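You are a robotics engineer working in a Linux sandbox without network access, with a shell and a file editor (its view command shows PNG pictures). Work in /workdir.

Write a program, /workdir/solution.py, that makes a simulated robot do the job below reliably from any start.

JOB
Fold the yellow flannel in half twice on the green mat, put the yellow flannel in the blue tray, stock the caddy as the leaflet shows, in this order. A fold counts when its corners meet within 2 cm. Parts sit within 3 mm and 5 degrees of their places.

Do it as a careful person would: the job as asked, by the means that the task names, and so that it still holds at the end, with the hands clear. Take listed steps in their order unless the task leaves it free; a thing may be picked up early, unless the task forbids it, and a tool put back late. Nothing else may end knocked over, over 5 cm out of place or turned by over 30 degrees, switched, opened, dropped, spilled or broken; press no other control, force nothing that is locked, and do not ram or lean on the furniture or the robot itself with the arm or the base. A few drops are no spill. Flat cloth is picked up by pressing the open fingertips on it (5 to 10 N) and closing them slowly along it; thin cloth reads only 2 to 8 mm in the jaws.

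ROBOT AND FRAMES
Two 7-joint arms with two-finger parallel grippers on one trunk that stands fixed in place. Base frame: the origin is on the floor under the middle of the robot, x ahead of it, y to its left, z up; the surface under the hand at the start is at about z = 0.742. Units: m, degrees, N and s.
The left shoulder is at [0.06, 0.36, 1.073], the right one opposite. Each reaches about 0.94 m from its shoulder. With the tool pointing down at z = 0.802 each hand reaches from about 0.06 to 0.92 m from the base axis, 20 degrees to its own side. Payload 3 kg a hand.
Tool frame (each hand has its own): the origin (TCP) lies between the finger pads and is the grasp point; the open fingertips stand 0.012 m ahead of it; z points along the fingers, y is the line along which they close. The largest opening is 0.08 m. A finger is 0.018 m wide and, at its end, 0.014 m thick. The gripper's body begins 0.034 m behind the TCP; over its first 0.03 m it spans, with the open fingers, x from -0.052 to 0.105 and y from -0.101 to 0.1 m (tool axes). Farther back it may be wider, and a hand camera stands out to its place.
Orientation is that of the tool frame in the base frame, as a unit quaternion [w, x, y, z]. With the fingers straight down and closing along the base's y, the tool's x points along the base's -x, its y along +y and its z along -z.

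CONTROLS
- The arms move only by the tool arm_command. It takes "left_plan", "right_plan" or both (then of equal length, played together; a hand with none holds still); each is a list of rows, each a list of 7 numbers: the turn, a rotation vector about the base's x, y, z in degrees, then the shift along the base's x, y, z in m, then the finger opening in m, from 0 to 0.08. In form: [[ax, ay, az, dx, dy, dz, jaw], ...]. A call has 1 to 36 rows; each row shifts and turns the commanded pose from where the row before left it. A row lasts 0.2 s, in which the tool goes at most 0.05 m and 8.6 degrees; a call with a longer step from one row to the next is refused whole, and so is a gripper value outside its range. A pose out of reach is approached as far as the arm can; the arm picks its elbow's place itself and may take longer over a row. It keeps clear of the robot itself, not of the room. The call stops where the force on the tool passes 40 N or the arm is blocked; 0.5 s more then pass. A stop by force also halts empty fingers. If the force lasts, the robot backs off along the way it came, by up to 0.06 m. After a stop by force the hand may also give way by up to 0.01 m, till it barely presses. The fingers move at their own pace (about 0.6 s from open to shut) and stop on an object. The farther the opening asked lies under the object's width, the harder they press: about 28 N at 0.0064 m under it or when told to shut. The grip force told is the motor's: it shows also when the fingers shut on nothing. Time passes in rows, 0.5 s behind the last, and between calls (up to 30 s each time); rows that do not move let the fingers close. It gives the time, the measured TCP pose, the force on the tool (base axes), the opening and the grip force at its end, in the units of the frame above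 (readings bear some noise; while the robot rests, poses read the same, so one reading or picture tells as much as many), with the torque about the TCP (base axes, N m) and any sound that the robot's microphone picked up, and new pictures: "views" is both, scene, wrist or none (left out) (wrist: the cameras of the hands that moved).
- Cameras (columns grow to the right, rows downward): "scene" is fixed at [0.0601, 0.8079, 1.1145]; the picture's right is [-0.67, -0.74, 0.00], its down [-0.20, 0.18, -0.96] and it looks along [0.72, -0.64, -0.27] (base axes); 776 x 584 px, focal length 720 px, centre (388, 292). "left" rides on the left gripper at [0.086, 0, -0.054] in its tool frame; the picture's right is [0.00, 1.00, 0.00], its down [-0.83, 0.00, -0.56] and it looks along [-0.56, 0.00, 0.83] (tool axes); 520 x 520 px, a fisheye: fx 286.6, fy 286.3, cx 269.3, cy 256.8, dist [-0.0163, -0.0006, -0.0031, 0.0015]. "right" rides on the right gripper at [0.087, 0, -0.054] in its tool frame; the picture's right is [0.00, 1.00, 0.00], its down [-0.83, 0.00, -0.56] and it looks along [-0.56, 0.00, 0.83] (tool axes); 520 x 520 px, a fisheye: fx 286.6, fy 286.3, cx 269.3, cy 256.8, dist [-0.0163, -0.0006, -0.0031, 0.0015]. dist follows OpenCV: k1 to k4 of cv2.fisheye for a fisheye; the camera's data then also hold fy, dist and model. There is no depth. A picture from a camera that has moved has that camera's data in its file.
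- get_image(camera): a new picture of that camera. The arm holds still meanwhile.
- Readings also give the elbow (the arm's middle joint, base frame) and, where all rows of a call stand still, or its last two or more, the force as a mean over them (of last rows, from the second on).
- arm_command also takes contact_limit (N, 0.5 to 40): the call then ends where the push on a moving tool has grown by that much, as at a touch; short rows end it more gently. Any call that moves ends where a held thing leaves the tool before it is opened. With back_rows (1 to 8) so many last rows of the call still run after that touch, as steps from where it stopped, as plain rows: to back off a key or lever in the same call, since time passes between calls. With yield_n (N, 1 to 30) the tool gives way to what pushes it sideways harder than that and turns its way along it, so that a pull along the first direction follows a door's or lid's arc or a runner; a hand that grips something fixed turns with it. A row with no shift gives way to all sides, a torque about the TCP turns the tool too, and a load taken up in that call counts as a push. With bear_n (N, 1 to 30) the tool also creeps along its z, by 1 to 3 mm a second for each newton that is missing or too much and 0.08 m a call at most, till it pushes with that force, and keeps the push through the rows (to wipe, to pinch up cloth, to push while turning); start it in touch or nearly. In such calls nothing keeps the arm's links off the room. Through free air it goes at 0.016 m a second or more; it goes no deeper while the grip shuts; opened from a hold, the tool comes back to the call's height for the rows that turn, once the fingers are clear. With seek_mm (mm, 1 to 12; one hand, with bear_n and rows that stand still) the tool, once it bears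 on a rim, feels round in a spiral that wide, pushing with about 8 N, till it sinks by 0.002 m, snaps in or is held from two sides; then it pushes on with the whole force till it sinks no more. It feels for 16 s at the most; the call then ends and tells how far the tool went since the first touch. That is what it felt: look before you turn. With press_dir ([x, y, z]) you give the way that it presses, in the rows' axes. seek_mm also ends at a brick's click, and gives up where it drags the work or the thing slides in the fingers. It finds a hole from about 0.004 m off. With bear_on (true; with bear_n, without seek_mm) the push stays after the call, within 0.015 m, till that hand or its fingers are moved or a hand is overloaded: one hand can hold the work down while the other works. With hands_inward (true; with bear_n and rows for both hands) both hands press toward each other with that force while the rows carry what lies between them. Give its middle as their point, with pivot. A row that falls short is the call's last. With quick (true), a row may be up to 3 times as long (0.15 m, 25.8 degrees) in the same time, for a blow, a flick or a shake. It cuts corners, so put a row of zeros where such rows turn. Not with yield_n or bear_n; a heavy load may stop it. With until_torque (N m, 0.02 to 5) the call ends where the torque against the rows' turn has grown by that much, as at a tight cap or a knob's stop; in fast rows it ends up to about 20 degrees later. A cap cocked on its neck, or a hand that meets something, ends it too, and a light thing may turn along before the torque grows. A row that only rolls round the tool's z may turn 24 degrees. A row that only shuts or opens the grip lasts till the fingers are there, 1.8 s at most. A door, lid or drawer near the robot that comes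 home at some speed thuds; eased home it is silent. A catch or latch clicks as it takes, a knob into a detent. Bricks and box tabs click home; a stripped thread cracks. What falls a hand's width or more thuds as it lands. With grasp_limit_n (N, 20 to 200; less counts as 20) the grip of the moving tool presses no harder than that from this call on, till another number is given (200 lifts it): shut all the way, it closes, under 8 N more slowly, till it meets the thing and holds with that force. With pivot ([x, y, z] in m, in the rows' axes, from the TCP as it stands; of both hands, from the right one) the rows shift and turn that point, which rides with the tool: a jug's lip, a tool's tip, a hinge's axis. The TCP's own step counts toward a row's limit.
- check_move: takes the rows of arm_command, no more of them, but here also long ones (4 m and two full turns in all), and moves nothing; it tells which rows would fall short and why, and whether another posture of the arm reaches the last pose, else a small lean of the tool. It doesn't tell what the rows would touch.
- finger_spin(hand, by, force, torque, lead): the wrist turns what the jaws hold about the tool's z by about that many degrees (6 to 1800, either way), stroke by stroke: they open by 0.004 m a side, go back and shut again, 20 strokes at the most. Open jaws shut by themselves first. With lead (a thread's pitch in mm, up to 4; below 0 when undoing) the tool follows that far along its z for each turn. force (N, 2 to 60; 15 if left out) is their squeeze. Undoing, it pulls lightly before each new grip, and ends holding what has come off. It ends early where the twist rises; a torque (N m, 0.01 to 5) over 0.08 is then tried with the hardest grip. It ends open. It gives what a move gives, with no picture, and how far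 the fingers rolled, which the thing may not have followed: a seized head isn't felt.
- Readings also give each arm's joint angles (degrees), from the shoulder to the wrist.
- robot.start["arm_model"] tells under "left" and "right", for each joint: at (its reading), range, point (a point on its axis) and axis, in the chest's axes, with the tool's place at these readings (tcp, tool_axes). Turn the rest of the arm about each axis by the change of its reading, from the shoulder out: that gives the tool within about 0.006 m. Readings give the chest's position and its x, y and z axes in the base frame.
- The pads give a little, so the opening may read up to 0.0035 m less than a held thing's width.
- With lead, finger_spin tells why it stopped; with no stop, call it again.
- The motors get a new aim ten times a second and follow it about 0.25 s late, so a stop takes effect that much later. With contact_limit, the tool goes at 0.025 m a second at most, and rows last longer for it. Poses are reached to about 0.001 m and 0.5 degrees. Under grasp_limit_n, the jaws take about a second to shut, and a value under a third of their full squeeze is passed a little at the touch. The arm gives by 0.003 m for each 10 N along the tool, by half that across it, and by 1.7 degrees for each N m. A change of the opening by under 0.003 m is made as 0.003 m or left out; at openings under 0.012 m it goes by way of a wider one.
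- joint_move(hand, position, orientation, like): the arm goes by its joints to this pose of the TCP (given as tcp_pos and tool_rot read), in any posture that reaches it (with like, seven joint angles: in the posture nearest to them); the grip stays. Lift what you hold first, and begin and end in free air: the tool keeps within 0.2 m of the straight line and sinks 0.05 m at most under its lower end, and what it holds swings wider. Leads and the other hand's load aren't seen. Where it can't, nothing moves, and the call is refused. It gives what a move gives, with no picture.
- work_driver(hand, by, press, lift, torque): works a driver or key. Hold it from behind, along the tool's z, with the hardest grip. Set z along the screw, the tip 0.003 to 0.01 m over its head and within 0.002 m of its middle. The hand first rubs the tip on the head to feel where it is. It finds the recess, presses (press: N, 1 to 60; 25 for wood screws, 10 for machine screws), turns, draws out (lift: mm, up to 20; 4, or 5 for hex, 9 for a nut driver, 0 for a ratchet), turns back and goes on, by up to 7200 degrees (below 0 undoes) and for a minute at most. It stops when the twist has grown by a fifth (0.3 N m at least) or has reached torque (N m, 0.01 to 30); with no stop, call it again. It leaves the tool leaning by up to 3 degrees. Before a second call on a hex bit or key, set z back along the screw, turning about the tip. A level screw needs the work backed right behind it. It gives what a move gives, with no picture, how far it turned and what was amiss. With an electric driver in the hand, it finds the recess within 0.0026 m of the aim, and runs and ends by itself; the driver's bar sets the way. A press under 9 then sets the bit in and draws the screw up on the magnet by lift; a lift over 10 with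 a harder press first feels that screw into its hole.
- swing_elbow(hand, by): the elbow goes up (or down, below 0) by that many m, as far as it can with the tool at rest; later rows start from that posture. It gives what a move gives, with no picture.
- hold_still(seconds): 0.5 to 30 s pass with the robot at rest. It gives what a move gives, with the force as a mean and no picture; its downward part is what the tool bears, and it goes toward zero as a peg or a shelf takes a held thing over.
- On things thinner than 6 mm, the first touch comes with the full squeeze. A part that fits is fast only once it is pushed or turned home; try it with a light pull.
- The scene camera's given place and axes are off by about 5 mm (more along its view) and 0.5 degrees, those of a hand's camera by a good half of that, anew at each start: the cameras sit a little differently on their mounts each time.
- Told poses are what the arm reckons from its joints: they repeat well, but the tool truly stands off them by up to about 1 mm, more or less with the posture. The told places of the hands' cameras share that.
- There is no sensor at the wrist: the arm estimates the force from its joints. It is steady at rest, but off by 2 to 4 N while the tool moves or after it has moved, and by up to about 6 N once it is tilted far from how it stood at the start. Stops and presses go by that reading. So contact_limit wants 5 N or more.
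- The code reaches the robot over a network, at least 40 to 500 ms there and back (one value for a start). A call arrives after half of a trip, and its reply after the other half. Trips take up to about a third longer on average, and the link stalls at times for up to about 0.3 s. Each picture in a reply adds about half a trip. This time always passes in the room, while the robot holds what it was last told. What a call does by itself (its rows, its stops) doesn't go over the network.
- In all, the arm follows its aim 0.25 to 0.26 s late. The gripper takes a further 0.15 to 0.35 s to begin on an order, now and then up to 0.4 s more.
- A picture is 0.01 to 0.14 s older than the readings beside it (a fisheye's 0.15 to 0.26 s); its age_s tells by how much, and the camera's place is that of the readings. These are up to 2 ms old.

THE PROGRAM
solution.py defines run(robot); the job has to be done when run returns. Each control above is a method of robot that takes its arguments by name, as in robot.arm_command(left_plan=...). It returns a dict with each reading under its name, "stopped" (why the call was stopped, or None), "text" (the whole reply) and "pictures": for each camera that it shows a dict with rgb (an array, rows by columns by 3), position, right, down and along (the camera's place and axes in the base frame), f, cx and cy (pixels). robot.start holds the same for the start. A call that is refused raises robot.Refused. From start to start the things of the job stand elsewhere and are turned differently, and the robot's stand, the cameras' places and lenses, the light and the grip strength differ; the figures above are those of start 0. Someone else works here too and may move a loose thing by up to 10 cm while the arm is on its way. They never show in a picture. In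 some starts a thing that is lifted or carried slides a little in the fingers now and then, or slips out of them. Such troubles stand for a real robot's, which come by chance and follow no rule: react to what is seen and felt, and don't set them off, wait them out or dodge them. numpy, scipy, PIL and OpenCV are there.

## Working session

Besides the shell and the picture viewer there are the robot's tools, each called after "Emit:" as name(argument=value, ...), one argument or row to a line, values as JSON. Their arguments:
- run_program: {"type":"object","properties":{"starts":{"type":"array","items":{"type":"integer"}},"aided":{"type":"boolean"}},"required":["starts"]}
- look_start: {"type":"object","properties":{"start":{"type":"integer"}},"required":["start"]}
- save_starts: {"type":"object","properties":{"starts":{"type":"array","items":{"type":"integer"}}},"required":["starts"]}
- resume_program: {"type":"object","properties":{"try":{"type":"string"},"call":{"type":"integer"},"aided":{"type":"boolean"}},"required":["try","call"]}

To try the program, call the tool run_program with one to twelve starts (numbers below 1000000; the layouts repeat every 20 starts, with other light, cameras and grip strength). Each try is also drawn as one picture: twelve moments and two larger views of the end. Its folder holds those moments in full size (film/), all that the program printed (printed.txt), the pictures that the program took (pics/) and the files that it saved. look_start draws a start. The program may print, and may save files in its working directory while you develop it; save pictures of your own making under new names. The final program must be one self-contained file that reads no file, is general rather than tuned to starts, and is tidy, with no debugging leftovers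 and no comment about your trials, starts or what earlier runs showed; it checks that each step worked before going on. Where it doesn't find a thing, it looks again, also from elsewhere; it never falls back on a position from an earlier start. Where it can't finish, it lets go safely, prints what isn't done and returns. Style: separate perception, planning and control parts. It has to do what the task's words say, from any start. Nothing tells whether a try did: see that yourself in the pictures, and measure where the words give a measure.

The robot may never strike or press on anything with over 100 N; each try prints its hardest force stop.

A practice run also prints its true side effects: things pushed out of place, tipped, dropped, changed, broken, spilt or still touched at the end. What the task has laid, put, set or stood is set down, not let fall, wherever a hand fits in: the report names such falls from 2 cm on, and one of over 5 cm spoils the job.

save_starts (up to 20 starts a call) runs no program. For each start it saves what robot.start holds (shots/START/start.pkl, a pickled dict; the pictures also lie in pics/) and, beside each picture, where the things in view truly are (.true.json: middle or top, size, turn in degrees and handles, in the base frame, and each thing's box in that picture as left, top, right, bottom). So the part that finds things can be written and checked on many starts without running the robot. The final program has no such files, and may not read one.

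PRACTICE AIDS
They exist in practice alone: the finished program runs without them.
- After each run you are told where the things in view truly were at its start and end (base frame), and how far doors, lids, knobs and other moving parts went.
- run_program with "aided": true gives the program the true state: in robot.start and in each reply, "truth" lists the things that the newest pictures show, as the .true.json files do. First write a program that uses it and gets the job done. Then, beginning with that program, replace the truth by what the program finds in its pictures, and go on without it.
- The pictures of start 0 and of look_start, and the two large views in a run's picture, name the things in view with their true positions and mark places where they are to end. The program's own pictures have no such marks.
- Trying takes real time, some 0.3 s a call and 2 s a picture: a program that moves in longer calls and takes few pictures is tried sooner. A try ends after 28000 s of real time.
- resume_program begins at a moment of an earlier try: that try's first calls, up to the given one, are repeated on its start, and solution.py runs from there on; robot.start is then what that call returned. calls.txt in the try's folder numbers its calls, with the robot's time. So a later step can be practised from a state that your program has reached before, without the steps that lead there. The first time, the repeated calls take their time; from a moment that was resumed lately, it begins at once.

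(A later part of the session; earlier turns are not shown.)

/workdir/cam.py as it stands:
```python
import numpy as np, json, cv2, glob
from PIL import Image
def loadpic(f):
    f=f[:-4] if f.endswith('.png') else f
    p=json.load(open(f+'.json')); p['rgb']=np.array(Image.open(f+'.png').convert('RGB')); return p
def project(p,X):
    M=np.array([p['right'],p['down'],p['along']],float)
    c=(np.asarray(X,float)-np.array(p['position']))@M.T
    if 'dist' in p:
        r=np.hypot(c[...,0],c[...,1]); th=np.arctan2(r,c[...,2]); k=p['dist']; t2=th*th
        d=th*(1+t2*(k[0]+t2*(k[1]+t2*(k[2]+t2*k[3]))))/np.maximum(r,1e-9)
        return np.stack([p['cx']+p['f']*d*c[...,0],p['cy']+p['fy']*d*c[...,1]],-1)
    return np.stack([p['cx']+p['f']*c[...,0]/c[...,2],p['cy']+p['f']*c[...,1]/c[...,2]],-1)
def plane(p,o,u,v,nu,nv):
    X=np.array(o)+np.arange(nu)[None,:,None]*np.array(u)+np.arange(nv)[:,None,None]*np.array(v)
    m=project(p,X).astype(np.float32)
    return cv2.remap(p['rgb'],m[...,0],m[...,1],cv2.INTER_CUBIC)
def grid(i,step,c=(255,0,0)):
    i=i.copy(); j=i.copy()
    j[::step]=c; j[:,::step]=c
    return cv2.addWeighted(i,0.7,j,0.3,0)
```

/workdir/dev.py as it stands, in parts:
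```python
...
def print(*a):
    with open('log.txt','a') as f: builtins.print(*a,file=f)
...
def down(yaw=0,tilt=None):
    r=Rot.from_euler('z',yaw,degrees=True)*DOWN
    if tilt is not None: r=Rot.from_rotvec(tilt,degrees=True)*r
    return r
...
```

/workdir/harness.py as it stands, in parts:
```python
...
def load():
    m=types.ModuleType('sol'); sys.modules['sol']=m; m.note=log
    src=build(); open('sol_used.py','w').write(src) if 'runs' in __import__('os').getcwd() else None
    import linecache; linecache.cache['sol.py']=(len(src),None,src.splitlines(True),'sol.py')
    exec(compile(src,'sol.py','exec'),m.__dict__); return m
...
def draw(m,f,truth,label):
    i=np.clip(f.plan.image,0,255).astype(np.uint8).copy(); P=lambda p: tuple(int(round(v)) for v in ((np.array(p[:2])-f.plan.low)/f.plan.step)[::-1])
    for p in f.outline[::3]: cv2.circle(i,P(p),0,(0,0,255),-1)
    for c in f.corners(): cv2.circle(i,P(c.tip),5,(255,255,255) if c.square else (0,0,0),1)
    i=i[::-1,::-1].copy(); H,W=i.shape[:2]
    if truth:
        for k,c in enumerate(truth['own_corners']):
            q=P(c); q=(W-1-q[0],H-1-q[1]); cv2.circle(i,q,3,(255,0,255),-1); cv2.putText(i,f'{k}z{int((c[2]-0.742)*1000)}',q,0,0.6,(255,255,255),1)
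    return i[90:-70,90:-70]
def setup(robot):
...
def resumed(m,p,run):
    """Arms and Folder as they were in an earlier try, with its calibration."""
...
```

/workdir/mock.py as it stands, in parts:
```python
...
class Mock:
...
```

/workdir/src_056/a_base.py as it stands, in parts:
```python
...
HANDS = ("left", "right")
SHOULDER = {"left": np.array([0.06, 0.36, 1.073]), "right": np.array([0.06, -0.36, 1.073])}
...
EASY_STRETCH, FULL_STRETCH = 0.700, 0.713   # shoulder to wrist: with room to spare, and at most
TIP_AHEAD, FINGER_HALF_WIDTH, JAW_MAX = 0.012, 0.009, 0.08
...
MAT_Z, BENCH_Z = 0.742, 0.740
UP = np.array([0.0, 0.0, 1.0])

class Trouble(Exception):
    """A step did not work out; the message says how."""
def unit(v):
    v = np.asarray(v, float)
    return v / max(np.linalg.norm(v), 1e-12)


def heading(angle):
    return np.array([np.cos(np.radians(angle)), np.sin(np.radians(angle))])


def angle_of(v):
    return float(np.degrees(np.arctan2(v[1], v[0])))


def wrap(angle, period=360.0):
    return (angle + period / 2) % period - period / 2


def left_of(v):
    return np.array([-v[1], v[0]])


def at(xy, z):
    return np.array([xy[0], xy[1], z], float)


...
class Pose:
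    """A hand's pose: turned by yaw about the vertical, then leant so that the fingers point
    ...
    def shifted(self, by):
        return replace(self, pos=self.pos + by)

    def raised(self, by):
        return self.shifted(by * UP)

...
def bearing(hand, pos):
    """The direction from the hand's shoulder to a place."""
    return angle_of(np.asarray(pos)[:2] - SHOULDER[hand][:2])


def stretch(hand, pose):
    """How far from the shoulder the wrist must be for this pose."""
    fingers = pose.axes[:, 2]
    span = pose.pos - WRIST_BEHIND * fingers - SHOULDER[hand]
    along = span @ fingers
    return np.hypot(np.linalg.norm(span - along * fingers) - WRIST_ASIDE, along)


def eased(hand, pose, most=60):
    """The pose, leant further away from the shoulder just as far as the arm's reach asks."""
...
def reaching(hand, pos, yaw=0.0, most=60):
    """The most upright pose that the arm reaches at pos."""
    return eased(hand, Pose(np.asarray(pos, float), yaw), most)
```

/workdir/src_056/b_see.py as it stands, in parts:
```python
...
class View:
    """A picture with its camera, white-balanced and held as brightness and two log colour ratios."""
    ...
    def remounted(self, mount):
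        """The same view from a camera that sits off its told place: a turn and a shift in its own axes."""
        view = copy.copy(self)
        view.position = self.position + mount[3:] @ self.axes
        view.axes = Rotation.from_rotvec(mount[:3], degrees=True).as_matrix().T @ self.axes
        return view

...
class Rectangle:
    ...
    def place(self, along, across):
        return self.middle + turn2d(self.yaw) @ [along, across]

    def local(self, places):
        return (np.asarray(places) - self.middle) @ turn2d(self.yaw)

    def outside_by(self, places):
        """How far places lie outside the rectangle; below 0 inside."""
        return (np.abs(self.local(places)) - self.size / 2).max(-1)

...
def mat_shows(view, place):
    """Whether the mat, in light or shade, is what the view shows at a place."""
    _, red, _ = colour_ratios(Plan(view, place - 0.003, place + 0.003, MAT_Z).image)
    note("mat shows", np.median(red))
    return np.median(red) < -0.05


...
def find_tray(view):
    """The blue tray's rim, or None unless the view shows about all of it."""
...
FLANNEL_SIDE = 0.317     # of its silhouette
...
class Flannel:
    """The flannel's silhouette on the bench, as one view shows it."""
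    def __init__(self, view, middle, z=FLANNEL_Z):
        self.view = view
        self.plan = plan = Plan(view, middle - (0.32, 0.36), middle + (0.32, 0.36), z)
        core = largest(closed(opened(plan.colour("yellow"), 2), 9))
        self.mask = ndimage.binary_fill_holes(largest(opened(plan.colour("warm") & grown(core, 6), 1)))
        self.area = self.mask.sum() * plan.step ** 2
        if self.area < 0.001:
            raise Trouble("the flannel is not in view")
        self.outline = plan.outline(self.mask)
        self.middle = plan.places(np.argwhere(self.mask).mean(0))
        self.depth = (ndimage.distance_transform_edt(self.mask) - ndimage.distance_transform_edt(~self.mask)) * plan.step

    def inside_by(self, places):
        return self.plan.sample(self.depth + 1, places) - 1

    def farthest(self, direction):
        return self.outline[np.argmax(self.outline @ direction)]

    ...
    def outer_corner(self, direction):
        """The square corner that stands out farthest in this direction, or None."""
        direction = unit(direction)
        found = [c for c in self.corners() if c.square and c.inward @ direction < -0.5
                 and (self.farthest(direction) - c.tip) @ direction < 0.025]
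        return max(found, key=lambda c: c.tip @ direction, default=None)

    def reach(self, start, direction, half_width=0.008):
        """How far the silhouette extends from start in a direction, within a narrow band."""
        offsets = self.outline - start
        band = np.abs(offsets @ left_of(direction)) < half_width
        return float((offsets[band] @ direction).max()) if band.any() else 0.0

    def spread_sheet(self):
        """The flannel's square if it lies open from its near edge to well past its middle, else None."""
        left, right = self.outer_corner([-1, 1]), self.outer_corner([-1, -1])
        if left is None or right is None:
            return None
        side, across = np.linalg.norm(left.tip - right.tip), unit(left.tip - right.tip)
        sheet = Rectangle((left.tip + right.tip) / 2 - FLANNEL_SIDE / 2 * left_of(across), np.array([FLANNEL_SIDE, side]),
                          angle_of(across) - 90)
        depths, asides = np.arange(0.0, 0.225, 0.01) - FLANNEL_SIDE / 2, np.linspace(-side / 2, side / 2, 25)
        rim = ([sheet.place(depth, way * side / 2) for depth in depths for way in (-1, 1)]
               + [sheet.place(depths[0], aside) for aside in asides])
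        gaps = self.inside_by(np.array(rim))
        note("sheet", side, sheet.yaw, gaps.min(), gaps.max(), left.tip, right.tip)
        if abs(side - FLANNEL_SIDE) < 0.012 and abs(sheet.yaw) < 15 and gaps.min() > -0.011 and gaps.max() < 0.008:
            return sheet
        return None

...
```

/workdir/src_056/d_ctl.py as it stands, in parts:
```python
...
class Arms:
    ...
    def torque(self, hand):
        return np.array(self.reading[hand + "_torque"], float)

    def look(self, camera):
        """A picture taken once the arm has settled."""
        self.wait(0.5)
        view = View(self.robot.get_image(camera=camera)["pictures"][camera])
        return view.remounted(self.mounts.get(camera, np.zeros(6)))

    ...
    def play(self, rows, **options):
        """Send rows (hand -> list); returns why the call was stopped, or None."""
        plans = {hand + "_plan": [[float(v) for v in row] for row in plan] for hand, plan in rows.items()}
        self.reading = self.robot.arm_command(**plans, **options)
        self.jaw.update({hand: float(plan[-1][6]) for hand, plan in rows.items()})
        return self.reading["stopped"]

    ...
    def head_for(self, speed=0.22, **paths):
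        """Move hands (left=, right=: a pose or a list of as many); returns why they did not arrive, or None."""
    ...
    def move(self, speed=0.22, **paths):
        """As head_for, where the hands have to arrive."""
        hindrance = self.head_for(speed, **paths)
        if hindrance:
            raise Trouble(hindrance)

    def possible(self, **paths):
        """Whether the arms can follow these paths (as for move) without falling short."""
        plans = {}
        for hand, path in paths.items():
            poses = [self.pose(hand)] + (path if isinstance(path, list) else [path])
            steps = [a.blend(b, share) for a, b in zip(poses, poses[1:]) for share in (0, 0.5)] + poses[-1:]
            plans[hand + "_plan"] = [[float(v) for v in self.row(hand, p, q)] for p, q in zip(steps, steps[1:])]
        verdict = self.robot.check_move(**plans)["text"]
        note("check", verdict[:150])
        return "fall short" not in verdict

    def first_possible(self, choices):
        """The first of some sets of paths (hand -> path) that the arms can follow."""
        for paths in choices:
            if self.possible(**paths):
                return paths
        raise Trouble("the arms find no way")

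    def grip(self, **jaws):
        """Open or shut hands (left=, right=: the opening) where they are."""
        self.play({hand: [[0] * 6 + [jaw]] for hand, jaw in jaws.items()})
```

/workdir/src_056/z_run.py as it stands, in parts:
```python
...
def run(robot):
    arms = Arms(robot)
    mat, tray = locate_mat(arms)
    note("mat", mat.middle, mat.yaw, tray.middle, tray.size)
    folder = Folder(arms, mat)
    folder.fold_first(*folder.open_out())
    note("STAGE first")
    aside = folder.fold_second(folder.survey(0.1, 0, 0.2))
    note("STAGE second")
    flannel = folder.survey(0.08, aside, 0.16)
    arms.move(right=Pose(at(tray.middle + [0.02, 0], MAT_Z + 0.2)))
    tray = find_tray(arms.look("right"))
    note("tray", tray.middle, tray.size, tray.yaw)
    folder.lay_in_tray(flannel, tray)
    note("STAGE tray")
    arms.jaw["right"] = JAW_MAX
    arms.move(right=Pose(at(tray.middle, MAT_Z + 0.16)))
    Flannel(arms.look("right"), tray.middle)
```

View /workdir/v/a.png

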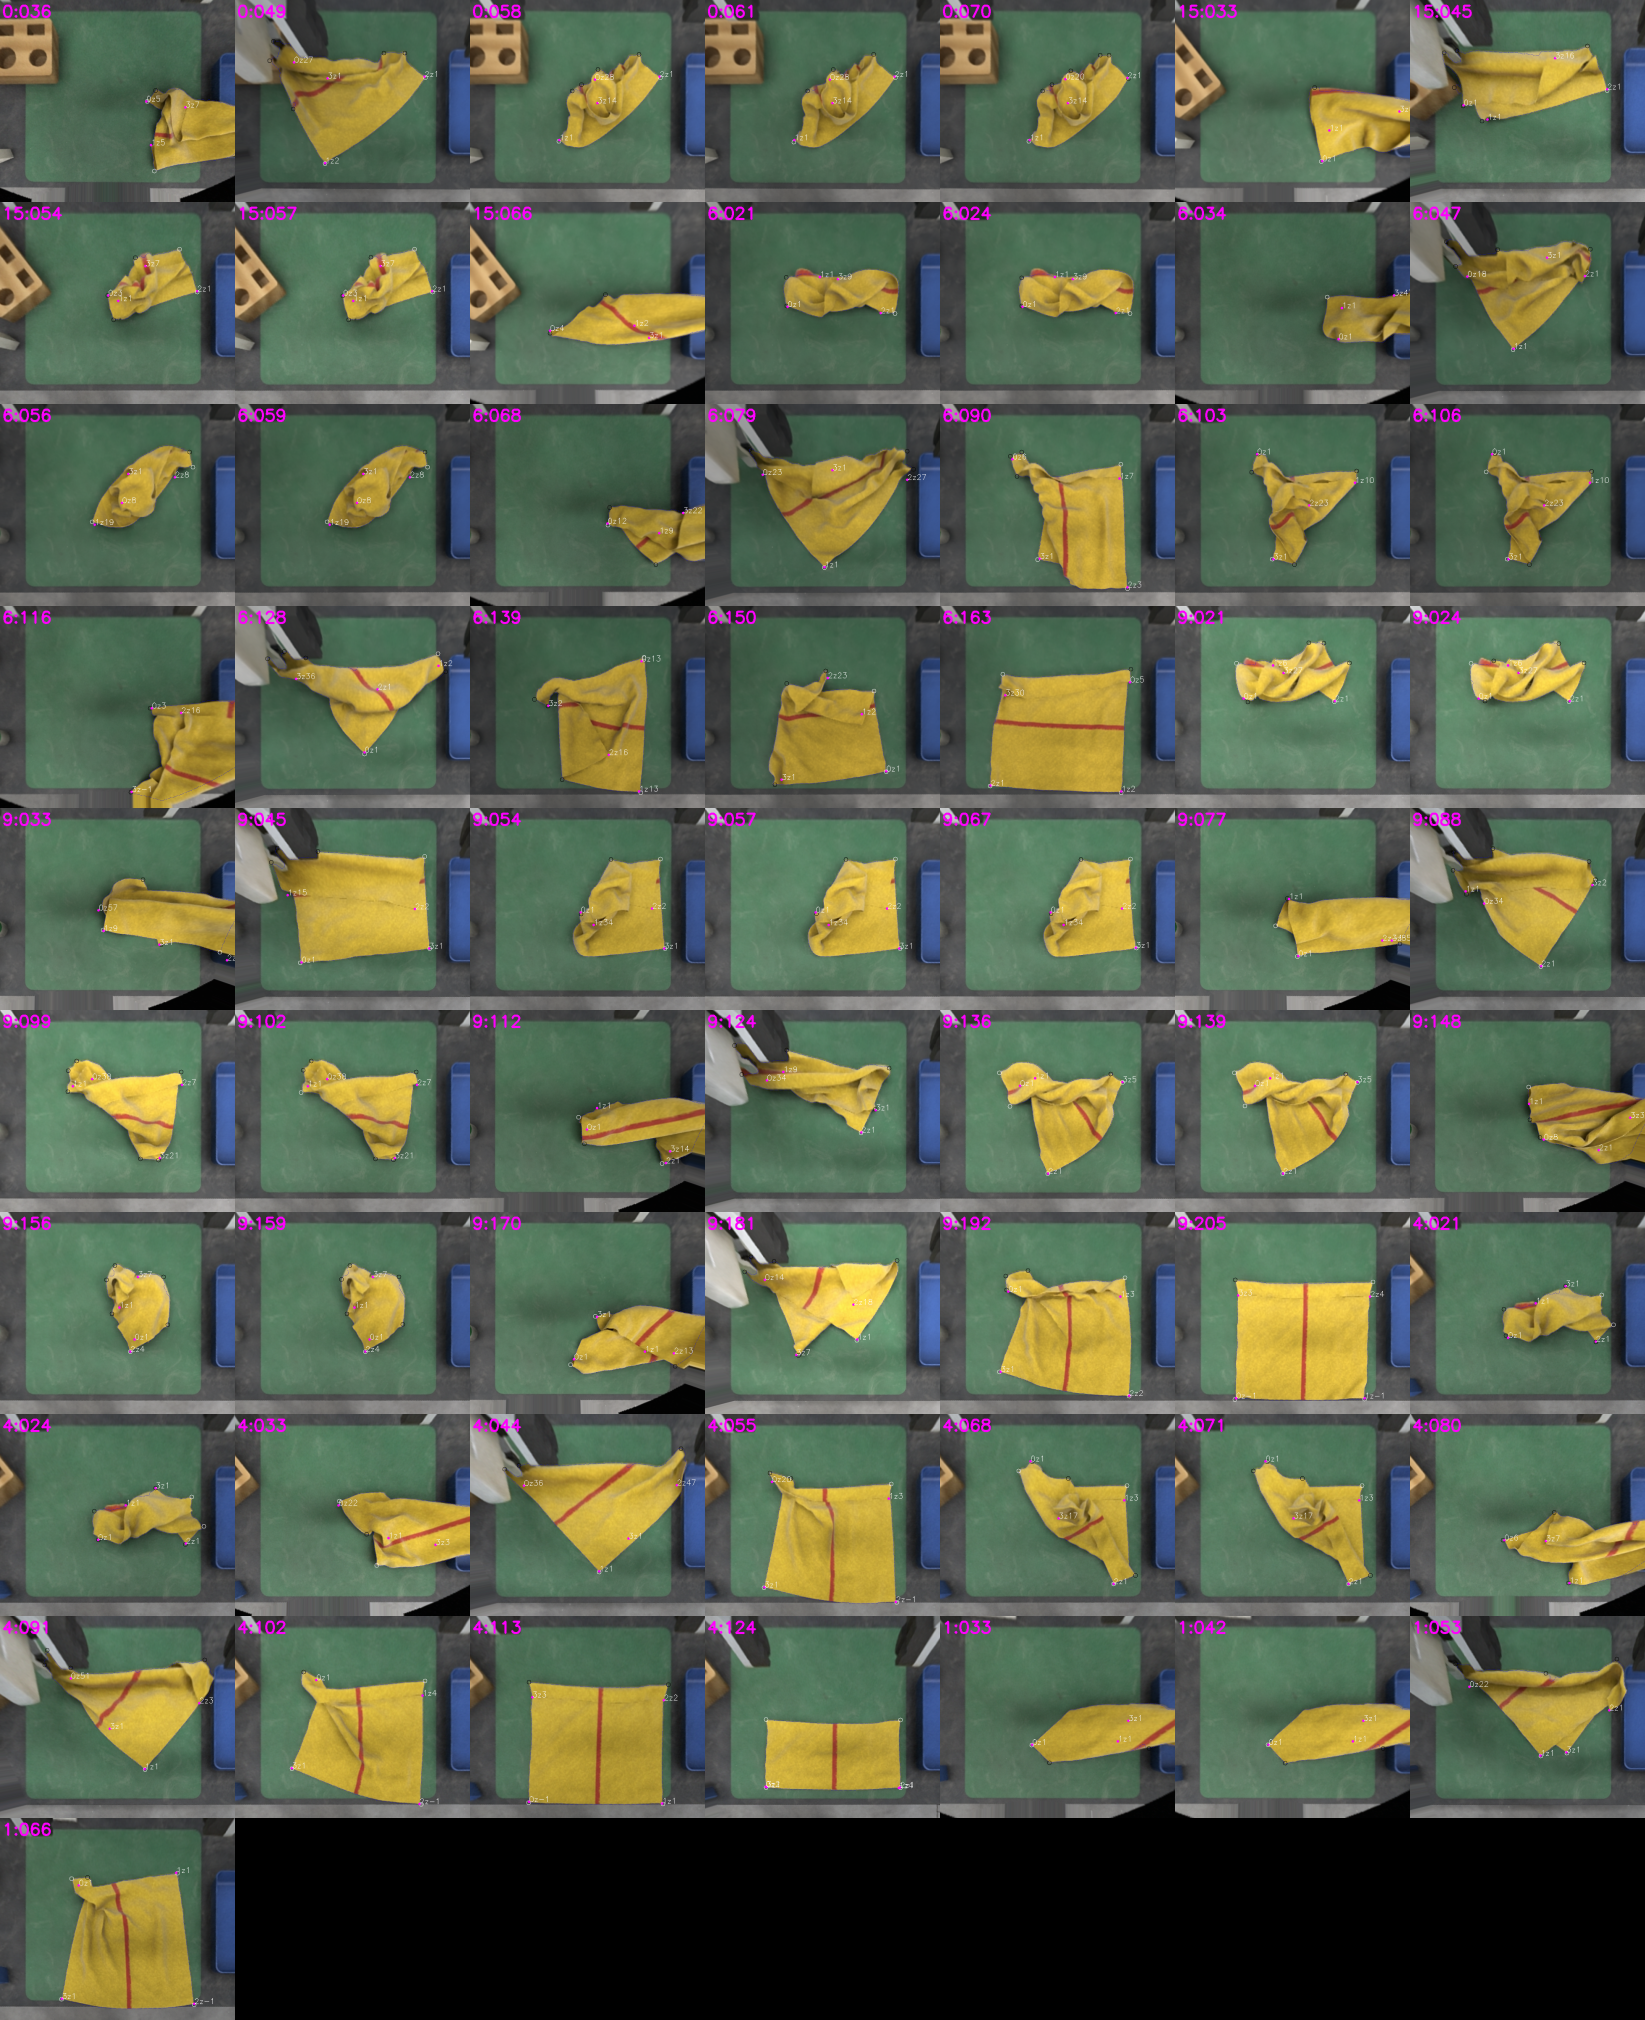

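```bash
cd /workdir; cat > src/e_cloth.py <<'E'
# ======================================================================================
# Planning: grips on the flannel
# ======================================================================================

PINCH_JAW, PINCH_FORCE = 0.039, 9.0
CLOTH_WIDTH = 0.0008        # shut jaws that read more than this hold cloth
EDGE_INSET, SIDE_INSET = 0.011, 0.02    # where the outer fingertip stands from a corner's two edges
INWARD_YAW = {"left": -90.0, "right": 90.0}     # fingers closing along x, cameras on the outside


def pinch_pose(hand, spot, yaw, layers=1, least_tilt=0):
    """The pose with both fingertips on the cloth at spot, tipped about their line if reach asks for it, or None."""
    way = heading(yaw) * (1 if least_tilt or abs(wrap(yaw - bearing(hand, spot))) < 90 else -1)
    for tilt in range(least_tilt, 29, 2):
        sin, cos = np.sin(np.radians(tilt)), np.cos(np.radians(tilt))
        ahead = TIP_AHEAD * sin - (FINGER_HALF_WIDTH - 0.003) * cos * min(tilt / 6, 1)
        height = TIP_AHEAD * cos + (FINGER_HALF_WIDTH - 0.003) * sin
        pose = Pose(at(spot - ahead * way, MAT_Z + 0.002 * layers + height), yaw, tilt * way)
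        if stretch(hand, pose) < EASY_STRETCH + 0.004:
            break
    return pose if stretch(hand, pose) < FULL_STRETCH else None


def required(pose):
    if pose is None:
        raise Trouble("the flannel is out of reach")
    return pose


def yaws_about(yaw, spread=45):
    return [yaw + turn for turn in sorted(range(-spread, spread + 1, 15), key=abs)]


def nearest_pinch(hand, flannel, target, yaws, jaw, least_tilt=0):
    """The pinch nearest to target that has both fingertips on the cloth, or None; earlier yaws are preferred."""
    offsets = 0.002 * np.moveaxis(np.mgrid[-35:36, -35:36], 0, -1).reshape(-1, 2)
    spots, best = target + offsets, (np.inf, None)
    for rank, yaw in enumerate(yaws):
        span = (jaw / 2 + 0.004) * left_of(heading(yaw))
        room = np.min([flannel.inside_by(spots + share * span) for share in (-1, 0, 1)], axis=0)
        cost = np.linalg.norm(offsets, axis=1) + 10 * np.maximum(0.008 - room, 0) + 0.001 * rank
        pose = pinch_pose(hand, spots[np.argmin(cost)], yaw, 1, least_tilt)
        if pose is not None and cost.min() < best[0]:
            best = cost.min(), pose
    return best[1]


def edge_pinch(hand, flannel, direction, jaw):
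    """The pinch that raises a ridge along an edge of the clean corner that stands out this way, or None."""
    corner = flannel.outer_corner(direction)
    if corner is None:
        return None
    along, inward = (corner.ahead, corner.back) if hand == "left" else (corner.back, corner.ahead)
    turn = wrap(angle_of(along) - INWARD_YAW[hand])
    spot = corner.tip + SIDE_INSET * along + (EDGE_INSET + jaw / 2) * inward
    return pinch_pose(hand, spot, INWARD_YAW[hand] + turn) if abs(turn) < 70 else None


def trailing_corner_pinches(flannel, jaw):
    """Right-hand pinches at the corner nearest to the robot; the later ones lean away from the left arm."""
    tip = flannel.farthest(unit([-1, -0.1]))
    return [edge_pinch("right", flannel, [-1, -0.1], jaw), nearest_pinch("right", flannel, tip, yaws_about(45, 30), jaw),
            nearest_pinch("right", flannel, tip, [60, 75], jaw, 14), nearest_pinch("right", flannel, tip, [75, 90], jaw, 24)]


def crease_pinches(flannel, sheet):
    """Pinches at both ends of the open sheet's middle line."""
    pinches = {}
    for hand, way in (("left", 1), ("right", -1)):
        outward = way * heading(sheet.yaw + 90)
        spot = sheet.middle + (flannel.reach(sheet.middle, outward) - 0.013) * outward
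        pinches[hand] = required(pinch_pose(hand, spot, INWARD_YAW[hand] + sheet.yaw))
    return pinches


def abreast(centre, line, span, yaws, leans):
    """Poses for both hands, span apart along a level line from left to right, leaning alike as far as reach asks."""
    places = {hand: centre + at(way * span / 2 * line, 0) for hand, way in (("left", -1), ("right", 1))}
    tight = max(HANDS, key=lambda hand: stretch(hand, Pose(places[hand], yaws[hand], leans[hand])))
    away = heading(bearing(tight, places[tight]))
    for tilt in range(0, 41, 2):
        poses = {hand: Pose(places[hand], yaws[hand], leans[hand] + tilt * away) for hand in HANDS}
        if all(stretch(hand, pose) < EASY_STRETCH + 0.004 for hand, pose in poses.items()):
            break
    return poses


def quarter_turn(start, goal, span, leans):
    """Paths that lift hands standing one behind the other, leaning apart, and bring them side by side."""
    steps = []
    for share, height, turn in ((0, 0.06, 8), (0.15, 0.125, 30), (0.5, 0.19, 62), (1, 0.19, 90)):
        line = heading(-turn)
        own = {hand: lean * min(1, (90 - turn) / 60) * line for hand, lean in zip(HANDS, leans)}
        steps.append(abreast(at(start + share * (goal - start), MAT_Z + height), line, span,
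                             dict(left=-turn, right=180 - turn), own))
    return {hand: [step[hand] for step in steps] for hand in HANDS}


def way_into_tray(tray, corner):
    """The right hand's path from the folded flannel's closed corner: a run-up, so that this corner leads
    and no edge meets the rim flat on, then over the rim and round into the tray's far corner."""
    stations = [(-0.025, 0.17, 0.025, -90), (-0.02, 0.135, 0.052, -90), (-0.01, 0.05, 0.052, -90), (0.0, -0.01, 0.05, -85),
                (0.035, -0.06, 0.045, -65), (0.066, -0.072, 0.035, -50), (0.062, -0.066, 0.022, -50)]
    start = tray.local(corner)[1]
    if start > 0.24:
        stations.insert(0, (-0.025, start - 0.06, 0.02, -75))
    stations = [station for station in stations[:-2] if station[1] < start - 0.02] + stations[-2:]
    return [reaching("right", at(tray.place(along, across), MAT_Z + height), tray.yaw + yaw)
            for along, across, height, yaw in stations]


# ======================================================================================
# Control: the flannel
# ======================================================================================

class Folder:
    """Opens the flannel out, folds it and lays it in the tray.

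    Cloth that is let down on the mat tucks its corners under. So whatever is laid first hangs
    before the bench and is then drawn over the bench's edge. Places are given as ahead of
    the mat's near edge, aside of the lane along which the flannel is laid, and height.
    """

    def __init__(self, arms, mat):
        self.arms, self.mat = arms, mat
        self.near = mat.middle[0] - mat.size[0] / 2
        shoulder_x, shoulder_y, _ = SHOULDER["left"]
        self.lane = max(mat.middle[1] - 0.035, shoulder_y - 0.135 - np.sqrt(0.85 ** 2 - (self.near + 0.235 - shoulder_x) ** 2))
        self.far = min(0.265, shoulder_x - self.near + np.sqrt(0.85 ** 2 - (shoulder_y - 0.135 - self.lane) ** 2))
        self.misses = 0

    def spot(self, ahead, aside, height):
        return np.array([self.near + ahead, self.lane + aside, MAT_Z + height])

    def hover(self, hand, ahead, aside, height, yaw=0.0):
        return reaching(hand, self.spot(ahead, aside, height), yaw)

    def see(self, hand):
        return Flannel(self.arms.look(hand), self.mat.middle)

    def withdraw(self, hand):
        """The path that takes a hand up from the bench and out to its side."""
        pose = self.arms.pose(hand)
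        return [pose.raised(max(MAT_Z + 0.14 - pose.pos[2], 0)), self.hover(hand, -0.03, 0.36 if hand == "left" else -0.36, 0.26)]

    def survey(self, ahead=0.11, aside=0.0, height=0.26):
        """Take both empty hands away and look at the flannel from above, or from farther round if it does not show."""
        arms = self.arms
        arms.jaw.update(dict.fromkeys(HANDS, JAW_MAX))
        arms.move(left=self.withdraw("left"), right=[self.withdraw("right")[0], self.hover("right", ahead, aside, height)])
        for other in (-0.25, 0.1):
            try:
                return self.see("right")
            except Trouble:
                arms.move(right=self.hover("right", 0.08, other, 0.34))
        return self.see("right")

    # ---- pinching

    def holds(self, hand):
        return self.arms.jaw[hand] == 0 and self.arms.width(hand) > CLOTH_WIDTH

    @property
    def jaw(self):
        """The opening for pinches that need not be exact; it changes after each miss."""
        return PINCH_JAW + 0.006 * (self.misses % 3)

    def touch_down(self, poses, jaw, force, thick=0.003):
        """Set the open fingertips on the cloth."""
        self.arms.jaw.update(dict.fromkeys(poses, jaw))
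        self.arms.move(**{hand: [pose.raised(0.07), pose.raised(thick + 0.01), pose.raised(thick)] for hand, pose in poses.items()})
        self.arms.press(poses, force, 6)

    def level(self, poses, jaw):
        """Roll the pressing hands until both fingertips bear a share of the load."""
        for _ in range(3):
            turns = {}
            for hand, pose in poses.items():
                axis = at(heading(pose.yaw), 0)
                share = self.arms.torque(hand) @ axis / (PINCH_FORCE * (jaw / 2 + 0.007))
                turns[hand] = 1.2 * np.sign(share) * axis * (abs(share) > 0.7)
            if not any(turn.any() for turn in turns.values()):
                return
            self.arms.play({hand: [[*turn / 2, 0, 0, 0, jaw]] * 2 + [[0] * 6 + [jaw]] * 3 for hand, turn in turns.items()},
                           bear_n=PINCH_FORCE, press_dir=DOWN)

    def closing_rows(self, hand, yaw):
        """Rows that shut the fingers slowly; the hand stirs a little, as a row at rest would wait for them."""
        gap = max(self.arms.width(hand), 0.0)
        return [[0, 0, 0, *((-1) ** k * 0.0012 * heading(yaw)), 0, width]
                for k, width in enumerate([*np.linspace(gap, min(gap, 0.011), 7)[1:], 0, 0])]

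    def pinch(self, poses, jaw=PINCH_JAW, thick=0.003):
        """Press the open fingertips on the cloth, close them slowly and ease off; says whether all hands hold it."""
        arms = self.arms
        self.touch_down(poses, jaw, PINCH_FORCE, thick)
        self.level(poses, jaw)
        for _ in range(3):
            rows = {hand: self.closing_rows(hand, pose.yaw) for hand, pose in poses.items()}
            if not arms.play(rows, bear_n=PINCH_FORCE, press_dir=DOWN):
                break
            arms.jaw.update({hand: max(arms.width(hand), 0.0) for hand in poses})
            arms.press(poses, PINCH_FORCE, 4)
        arms.play({hand: [[0, 0, 0, 0, 0, 0.001, 0]] * 4 + [[0, 0, 0, 0, 0, 0.003, 0]] * 3 for hand in poses})
        held = all(self.holds(hand) for hand in poses)
        self.misses += not held
        note("pinch", held) if not held else None
        return held

    def let_go(self, *hands):
        self.arms.grip(**dict.fromkeys(hands, 0.05))
        self.arms.move(speed=0.15, **{hand: self.arms.pose(hand).raised(0.06) for hand in hands})

    def take(self, hand, lookout, choose, thick=0.003):
        """Look from lookout and make the first possible one of the pinches that choose(flannel) plans."""
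        for _ in range(4):
            self.arms.jaw[hand] = JAW_MAX
            self.arms.move(**{hand: lookout})
            choices = ({hand: [pose.raised(0.07), pose]} for pose in choose(self.see(hand)) if pose is not None)
            if self.pinch({hand: self.arms.first_possible(choices)[hand][-1]}, self.jaw, thick):
                return
            self.let_go(hand)
        raise Trouble(f"the {hand} hand gets no hold of the flannel")

    # ---- carrying

    def span(self):
        return float(np.linalg.norm(self.arms.pose("left").pos - self.arms.pose("right").pos))

    def carry(self, stations, span, yaws=INWARD_YAW, speed=0.15):
        """Move both hands, span apart, through (ahead, aside, height) stations."""
        self.arms.move(speed=speed, **{hand: [self.hover(hand, ahead, aside + way * span / 2, height, yaws[hand])
                                              for ahead, aside, height in stations]
                                       for hand, way in (("left", 1), ("right", -1))})
        if not all(self.holds(hand) for hand in HANDS):
            raise Trouble("the flannel slipped out of a hand")

    def hang_and_lay(self, span, first=0.0, last=0.0, yaws=INWARD_YAW):
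        """Let the flannel hang from both hands and draw it out flat on the mat, from one aside to another."""
        self.carry([(0.05, first, 0.2), (-0.05, first, 0.3)], span, yaws, 0.2)
        self.carry([(-0.05, first, 0.21), (0.1, (first + last) / 2, 0.19),
                    (self.far - 0.015, last, 0.115 + (0.265 - self.far) / 2), (self.far, last, 0.055)], span, yaws)

    def put_down(self):
        """Let go of whatever the hands still hold, low over the mat."""
        arms = self.arms
        holding = [hand for hand in HANDS if self.holds(hand)]
        for hand in HANDS:
            if hand not in holding:
                arms.grip(**{hand: 0.05})
                arms.head_for(**{hand: self.withdraw(hand)})
        if not holding:
            return
        middle = np.mean([arms.pose(hand).pos for hand in holding], axis=0)
        if middle[2] > MAT_Z + 0.075 or middle[0] < self.near:
            shift = (self.spot(0.22, 0.0, 0.0) - middle)[:2]
            arms.head_for(speed=0.15, **{hand: [
                reaching(hand, at(arms.pose(hand).pos[:2] + share * shift, MAT_Z + height), arms.pose(hand).yaw)
                for share, height in ((0.3, 0.26), (0.7, 0.2), (1, 0.06))] for hand in holding})
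        arms.grip(**dict.fromkeys(holding, 0.05))

    # ---- opening out

    def lay_from_heap(self, flannel):
        """Find two neighbouring corners of a heap, as the lowest points of the hanging cloth, and lay it out by them."""
        arms = self.arms
        on_mat = self.mat.outside_by(flannel.middle) < 0
        self.take("right", reaching("right", at(flannel.middle - (0.06, 0), MAT_Z + 0.24)), thick=0.01, choose=lambda seen: [
            nearest_pinch("right", seen, seen.farthest(unit([-0.3, -1])) if on_mat else seen.middle, yaws_about(15), self.jaw),
            nearest_pinch("right", seen, seen.farthest(unit([-1, 0])), yaws_about(0), self.jaw)])
        yaw = bearing("right", self.spot(0.13, 0, 0))
        shift = max(0.0, -0.075 - self.lane)
        arms.move(right=[eased("right", arms.pose("right").raised(0.1 if on_mat else 0.25)),
                         self.hover("right", 0.13, min(0.11 + shift, 0.17), 0.47, yaw)])
        arms.move(speed=0.17, right=[self.hover("right", 0.13, aside + shift, height, yaw)
                                     for aside, height in ((-0.07, 0.29), (-0.25, 0.13), (-0.30, 0.12))])
        self.take("left", self.hover("left", 0.17, 0.05 + shift, 0.22), thick=0.005, choose=lambda seen: [
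            nearest_pinch("left", seen, seen.farthest([0, 1]), yaws_about(-30, 30), self.jaw)])
        span = self.span()
        note("diagonal", span)
        self.hang_and_lay(span, 0.08 - span / 2, 0.14 - span / 2, dict(left=-85.0, right=0.0))
        self.let_go("right")
        self.take("right", self.hover("right", 0.07, -0.07, 0.22), lambda seen: trailing_corner_pinches(seen, self.jaw))
        note("side", self.span())
        self.hang_and_lay(np.clip(self.span() - 0.015, 0.2, 0.26))
        self.let_go(*HANDS)

    def lay_again(self, flannel):
        """Take the two near corners of a roughly open flannel and lay it out anew by them."""
        poses, clean = {}, True
        for hand, way in (("left", 0.8), ("right", -0.8)):
            poses[hand] = edge_pinch(hand, flannel, [-1, way], self.jaw)
            if poses[hand] is None:
                tip, clean = flannel.farthest(unit([-1, way])), False
                poses[hand] = required(nearest_pinch(hand, flannel, tip, yaws_about(INWARD_YAW[hand], 30), self.jaw))
        if poses["left"].pos[1] - poses["right"].pos[1] < 0.14:
            return self.lay_from_heap(flannel)
        if not self.pinch(poses, self.jaw):
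            raise Trouble("a pinch came up empty")
        note("pair", clean, self.span())
        self.hang_and_lay(FLANNEL_SIDE - 2 * SIDE_INSET - 0.01 if clean else min(self.span() + 0.02, 0.25))
        self.let_go(*HANDS)

    def open_out(self):
        """Lay the flannel out until it lies open; returns it with its square."""
        in_a_row = 0
        for _ in range(PASSES):
            flannel = self.survey()
            sheet = flannel.spread_sheet()
            note("open", flannel.area / FLANNEL_SIDE ** 2)
            if sheet is not None:
                return flannel, sheet
            in_a_row = in_a_row + 1 if flannel.area > 0.54 * FLANNEL_SIDE ** 2 and in_a_row < 4 else 0
            try:
                self.lay_again(flannel) if in_a_row else self.lay_from_heap(flannel)
            except Trouble as trouble:
                note("trouble", trouble)
                self.put_down()
        raise Trouble("the flannel does not come open")

    # ---- folding

    def lay_folded(self, span, aside, last_height):
        """Draw the halves that hang before the bench on to the mat; the opened fingers stroke the crease flat."""
        arms = self.arms
        self.carry([(-0.04, aside, 0.115), (0.07, aside, 0.09), (0.155, aside, last_height + 0.008), (0.17, aside, last_height)],
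                   span, speed=0.12)
        arms.grip(**dict.fromkeys(HANDS, 0.02))
        arms.move(speed=0.1, **{hand: [eased(hand, arms.pose(hand).shifted(step)) for step in ([0.035, 0, 0], [0.04, 0, 0.05])]
                                for hand in HANDS})

    def fold_first(self, flannel, sheet):
        """Lift the sheet by its middle line, so that both halves hang together, and lay them down."""
        if not self.pinch(crease_pinches(flannel, sheet)):
            raise Trouble("a pinch came up empty")
        span = self.span() - 0.002
        self.carry([(0.14, 0, 0.1), (0.05, 0, 0.19), (-0.04, 0, 0.19)], span)
        self.lay_folded(span, 0.0, 0.02)
        note("STAGE first")
        flannel = self.survey(0.1, 0, 0.2)
        if not flannel.is_folded(1):
            raise Trouble("the first fold's corners do not meet")
        return flannel

    def take_open_edge(self, edge, yaw):
        """Pinch both layers at a place on the strip's open edge with the left hand.

        A pinch takes only the layer that the fingertips touch. So the upper one is pushed back a little,
        and the fingers lean so that just their rims bear on the lower one, which lifts the other in.
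        """
        arms, inward = self.arms, heading(yaw)
        for start, push in ((0.012, 0.014), (0.018, 0.009), (0.02, 0.009)):
            self.touch_down({"left": required(pinch_pose("left", edge + start * inward, yaw, 2))}, PINCH_JAW, 5)
            arms.play({"left": [[0, 0, 0, *(push / 4 * inward), 0, PINCH_JAW]] * 4}, bear_n=5, press_dir=DOWN)
            arms.move(speed=0.1, left=arms.pose("left").raised(0.04))
            edge = edge - self.see("left").reach(edge, -inward, 0.025) * inward
            if self.pinch({"left": required(pinch_pose("left", edge + 0.0035 * inward, yaw, 1, 24))}):
                arms.move(speed=0.1, left=arms.pose("left").raised(0.005))
                if mat_shows(arms.look("left"), edge + 0.005 * inward):
                    return
            self.let_go("left")
        raise Trouble("the left hand gets no hold of the strip's lower layer")

    def fold_second(self, flannel):
        """Lift the strip by its middle line, turn it side-on and lay its halves down together."""
        arms, strip = self.arms, flannel.box()
        ahead = heading(strip.yaw)
        edge = strip.middle - flannel.reach(strip.middle, -ahead) * ahead
        crease = strip.middle + (flannel.reach(strip.middle, ahead) - 0.009) * ahead
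        arms.move(right=Pose(at(crease - [0.06, 0.24], MAT_Z + 0.17), 180), left=Pose(at(edge + [0, 0.2], MAT_Z + 0.17)))
        self.take_open_edge(edge, strip.yaw)
        for inset in (0, 0.003, -0.002):
            if self.pinch({"right": required(pinch_pose("right", crease - inset * ahead, strip.yaw + 180, 2))}, thick=0.004):
                break
            self.let_go("right")
        else:
            raise Trouble("the right hand gets no hold of the strip's crease")
        span, aside = self.span() + 0.002, self.mat.middle[1] + 0.025 - self.lane
        start, goal = (arms.pose("left").pos + arms.pose("right").pos)[:2] / 2, self.spot(-0.04, aside, 0)[:2]
        arms.move(speed=0.14, **arms.first_possible(quarter_turn(start, goal, span, leans) for leans in (
            (25, -6), (28, 0), (22, -12), (30, -10), (18, -16))))
        self.lay_folded(span, aside, 0.029)
        note("STAGE second")
        flannel = self.survey(0.08, aside, 0.16)
        if not flannel.is_folded(2):
            raise Trouble("the second fold's corners do not meet")
        return flannel

    # ---- into the tray

    def squeeze_corner(self, tip, outward):
        """Take the folded flannel's closed corner, where all layers join, between the right hand's fingers."""
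        arms = self.arms
        pose = required(pinch_pose("right", tip - 0.017 * outward, angle_of(outward), 0))
        self.touch_down({"right": pose}, 0.064, 5)
        arms.play({"right": [[0, 0, 0, 0, 0, 0.0005, 0.064]] * 2})
        for _ in range(3):
            if not arms.play({"right": self.closing_rows("right", pose.yaw) + [[0] * 7]}):
                break
        arms.move(speed=0.05, right=arms.pose("right").raised(0.008))

    def see_tray(self):
        for ahead, aside, height in ((-0.02, -0.31, 0.2), (-0.08, -0.3, 0.33), (-0.1, -0.4, 0.33)):
            self.arms.move(right=[self.withdraw("right")[0], reaching("right", at(self.mat.place(ahead, aside), MAT_Z + height))])
            view = self.arms.look("right")
            tray = find_tray(view)
            if tray is not None:
                return tray, Flannel(view, self.mat.middle)
        raise Trouble("the tray is not in view")

    def lay_in_tray(self):
        """Draw the folded flannel into the tray, closed corner first."""
        arms, leading = self.arms, -45.0
        tray, flannel = self.see_tray()
        for _ in range(3):
            arms.move(right=reaching("right", at(flannel.middle - (0.03, 0), MAT_Z + 0.16)))
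            flannel = self.see("right")
            square = flannel.box()
            leading += wrap(square.yaw + 45 - leading, 90)
            tip = flannel.farthest(heading(leading))
            self.squeeze_corner(tip, heading(leading))
            if self.holds("right"):
                arms.head_for(speed=0.1, right=way_into_tray(tray, tip))
                leading = -65.0
            arms.grip(right=0.03)
            arms.jaw["right"] = 0.05
            note("STAGE tray")
            tray, flannel = self.see_tray()
            if not flannel.is_folded(2, slack=0.008):
                break
            if flannel.lies_in(tray):
                return
        raise Trouble("the flannel does not lie folded in the tray")

    def fold_and_stow(self):
        """The flannel's whole job; whatever goes wrong, it starts again from laying the flannel out."""
        for left_over in reversed(range(ROUNDS)):
            try:
                self.fold_second(self.fold_first(*self.open_out()))
                return self.lay_in_tray()
            except Trouble as trouble:
                note("redo", trouble)
                self.put_down()
                if not left_over:
                    raise


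PASSES, ROUNDS = 6, 1


E
python3 - <<'E'
s=open('/workdir/src/d_ctl.py').read()
s=s.replace('''    def grip(self''','''    def press(self, hands, force, rows):
        """Bear down with the hands where they are."""
        self.play({hand: [[0] * 6 + [self.jaw[hand]]] * rows for hand in hands}, bear_n=force, press_dir=DOWN)

    def grip(self''')
s=s.replace('''        note("check", verdict[:150])\n''','''        note("check", verdict[:150]) if "fall short" in verdict else None\n''')
open('/workdir/src/d_ctl.py','w').write(s)
s=open('/workdir/src/a_base.py').read()
s=s.replace('UP = np.array([0.0, 0.0, 1.0])','UP, DOWN = np.array([0.0, 0.0, 1.0]), [0.0, 0.0, -1.0]')
open('/workdir/src/a_base.py','w').write(s)
s=open('/workdir/src/b_see.py').read()
s=s.replace('middle - (0.32, 0.36), middle + (0.32, 0.36), z)','middle - (0.32, 0.52), middle + (0.32, 0.36), z)')
s=s.replace('np.arange(0.0, 0.225, 0.01)','np.arange(0.0, 0.205, 0.01)')
s=s.rstrip('\n')+'''

    def is_folded(self, times, slack=0.0):
        """Whether the silhouette is the full rectangle of a flannel folded once or twice, with no layer standing out."""
        box = self.box()
        sides = np.array([FLANNEL_SIDE / 2, FLANNEL_SIDE / times])
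        over = np.sort(box.size) - sides
        note("box", box.size, box.yaw, self.area / sides.prod(), self.area / box.size.prod())
        return bool(np.all(over > -0.008 - slack) and np.all(over < 0.02 + slack) and self.area > (0.95 - 8 * slack) * sides.prod())

    def lies_in(self, tray):
        note("inside", tray.outside_by(self.outline).max())
        return tray.outside_by(self.outline).max() < -0.002


'''
open('/workdir/src/b_see.py','w').write(s)
s=open('/workdir/src/z_run.py').read()
s=s[:s.index('    folder = Folder')]+'''    Folder(arms, mat).fold_and_stow()
'''
open('/workdir/src/z_run.py','w').write(s)
s=open('/workdir/harness.py').read()
s=s.replace("return i[90:-70,90:-70]","return i[90:-70,90:-70]")
open('/workdir/harness.py','w').write(s)
E
cat mock.py t_mock.py | head -120
```

```text
"""A kinematic stand-in for the robot, to catch coding errors: pictures come from a list of files."""
import pickle,numpy as np
from scipy.spatial.transform import Rotation as R
from cam import loadpic
class Mock:
    class Refused(Exception): pass
    def __init__(s,m,pics,start=16):
        s.m=m; s.start=pickle.load(open(f'/workdir/shots/{start}/start.pkl','rb')); s.r=dict(s.start); s.pics=list(pics); s.t=0; s.worst=0
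        s.yaw={h:0.0 for h in m.HANDS}
    def hold_still(s,seconds): s.t+=seconds; return dict(s.r)
    def check_move(s,**k): return {'text':'every row is in reach'}
    def get_image(s,camera):
        p=s.pics.pop(0) if len(s.pics)>1 else s.pics[0]; return {'pictures':{camera:loadpic(p)}}
    def arm_command(s,**k):
        m=s.m
        for h in m.HANDS:
            rows=k.get(h+'_plan')
            if rows is None: continue
            assert 1<=len(rows)<=36
            for r in rows:
                assert np.linalg.norm(r[:3])<=8.6 and np.linalg.norm(r[3:6])<=0.05 and 0<=r[6]<=0.08,r
                w,x,y,z=s.r[h+'_tool_rot']; q=R.from_rotvec(r[:3],degrees=True)*R.from_quat([x,y,z,w]); x,y,z,w=q.as_quat()
                s.r[h+'_tool_rot']=[w,x,y,z]; s.r[h+'_tcp_pos']=np.array(s.r[h+'_tcp_pos'])+r[3:6]; s.r[h+'_gripper_width']=max(r[6],0.003)
                P=m.Pose.from_rotation(s.r[h+'_tcp_pos'],q,s.yaw[h]); s.yaw[h]=P.yaw
                j=list(s.r[h+'_joint angles']); j[6]=(P.yaw-m.bearing(h,P.pos))*(1 if h=='left' else -1); s.r[h+'_joint angles']=j
                st=m.stretch(h,P); rel=P.yaw-m.bearing(h,P.pos)
                if st>0.712 or not(-209<rel*(1 if h=='left' else -1)<119): print('  LIMIT',h,P.pos.round(3),round(P.yaw),P.lean.round(),round(st,3))
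            n=len(rows)
        s.t+=0.2*n+0.7; s.r['stopped']=None; return dict(s.r)
import harness,numpy as np,mock,dataclasses
m=harness.load(); np.set_printoptions(precision=3,suppress=True); m.note=lambda *a:print('  ',*a)
r='runs/049_start16/'
R=mock.Mock(m,[r+'c078_right.png'])
A,F=harness.resumed(m,R,'049_start16')
F.fold_second(F.survey()); print(R.t)
```

```bash
cd /workdir; cat > t_mock.py <<'E'
import harness,numpy as np,mock,dataclasses,glob
m=harness.load(); np.set_printoptions(precision=3,suppress=True); m.note=lambda *a:print('  ',*a)
r='runs/049_start16/'; q='runs/056_start16/'
pics=sorted(glob.glob(r+'c0[2-7]*.png')); print([p[-14:] for p in pics])
R=mock.Mock(m,pics[:])
A,F=harness.resumed(m,R,'049_start16')
s=F.open_out()
R.pics=[q+'c003_right.png']; fl=F.fold_first(*s)
R.pics=[q+'c010_left.png',q+'c017_left.png',q+'c036_right.png']; F.fold_second(fl)
R.pics=[r+'c003_right.png',q+'c036_right.png',q+'c059_right.png']; F.lay_in_tray(); print(R.t)
for x,y in ((0.758,-0.22),(0.808,-0.12),(0.808,-0.02),(0.758,0.08),(0.758,-0.12)):
    G=m.Folder(A,m.Rectangle(np.array([x,y]),m.MAT_SIZE,0)); print(x,y,'lane',round(G.lane-y,3),'far',round(G.far,3),G.hover('left',G.far,0.135,0.055).lean,G.hover('right',G.far,-0.25,0.055).lean,
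      [np.hypot(*p.lean).round() for p in m.way_into_tray(m.Rectangle(np.array([x-0.03,y-0.34]),np.array([.225,.225]),0),np.array([x-0.02,y-0.05]))])
E
python3 t_mock.py
```

```text
['c021_right.png', 'c024_right.png', '/c033_left.png', 'c044_right.png', 'c055_right.png', 'c067_right.png', 'c078_right.png']
   open 0.21057031117833788
   diagonal 0.33469347719692
   side 0.230644220399128
   sheet 0.31602778242622814 -2.2905463773788597 -0.036794186 0.019624233 [ 0.554 -0.   ] [ 0.541 -0.316]
   open 0.8203783498691398
   pair True 0.266935895755399
   sheet 0.3197920313441259 -0.688134027876842 -0.003938675 0.0047210455 [0.544 0.009] [ 0.54 -0.31]
   open 0.9110051846470757
   STAGE first
   box [0.166 0.322] -0.38704681396484375 1.0220223108997004 0.9592290813628873
   mat shows -0.26257795
   STAGE second
   box [0.172 0.166] 0.7918304800987244 1.0844171998925254 0.9536066328679978
   STAGE tray
   box [0.169 0.168] -9.063591003417969 1.0819890734309225 0.9575059354810189
   inside 0.0037698918503516893
   STAGE tray
   box [0.169 0.168] -9.063591003417969 1.0819890734309225 0.9575059354810189
   inside 0.0037698918503516893
   STAGE tray
   box [0.169 0.168] -9.063591003417969 1.0819890734309225 0.9575059354810189
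   inside 0.0037698918503516893Traceback (most recent call last):
  File "/workdir/t_mock.py", line 10, in <module>
    R.pics=[r+'c003_right.png',q+'c036_right.png',q+'c059_right.png']; F.lay_in_tray(); print(R.t)
                                                                       ~~~~~~~~~~~~~^^
  File "sol.py", line 1059, in lay_in_tray
    raise Trouble("the flannel does not lie folded in the tray")
sol.Trouble: the flannel does not lie folded in the tray
```

```bash
cd /workdir; python3 - <<'E'
import harness,numpy as np,pickle,glob
from cam import loadpic
m=harness.load(); np.set_printoptions(precision=4,suppress=True); m.note=lambda *a:print('  ',*a)
mounts,c,yaw=pickle.load(open('runs/049_start16/cal.pkl','rb'))
for f in ['runs/056_start16/c059_right.png','runs/049_start16/c003_right.png','runs/049_start16/c021_right.png','runs/052_start16/c027_right.png']:
    v=m.View(loadpic(f)).remounted(mounts['right']); t=m.find_tray(v); print(f,t and (t.middle,t.size,t.yaw))
    if t and 'c0[25]'!=f and '049' not in f: m.Flannel(v,c).lies_in(t)
E
```

```text
runs/056_start16/c059_right.png (array([ 0.727, -0.459]), array([0.222, 0.222]), 0.0)
   inside 0.0037698918503516893
runs/049_start16/c003_right.png (array([ 0.726, -0.452]), array([0.228, 0.236]), 0.0)
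runs/049_start16/c021_right.png (array([ 0.726, -0.453]), array([0.224, 0.234]), 0.0)
runs/052_start16/c027_right.png (array([ 0.728, -0.459]), array([0.224, 0.222]), 0.0)
   inside 0.004060098866562764
```

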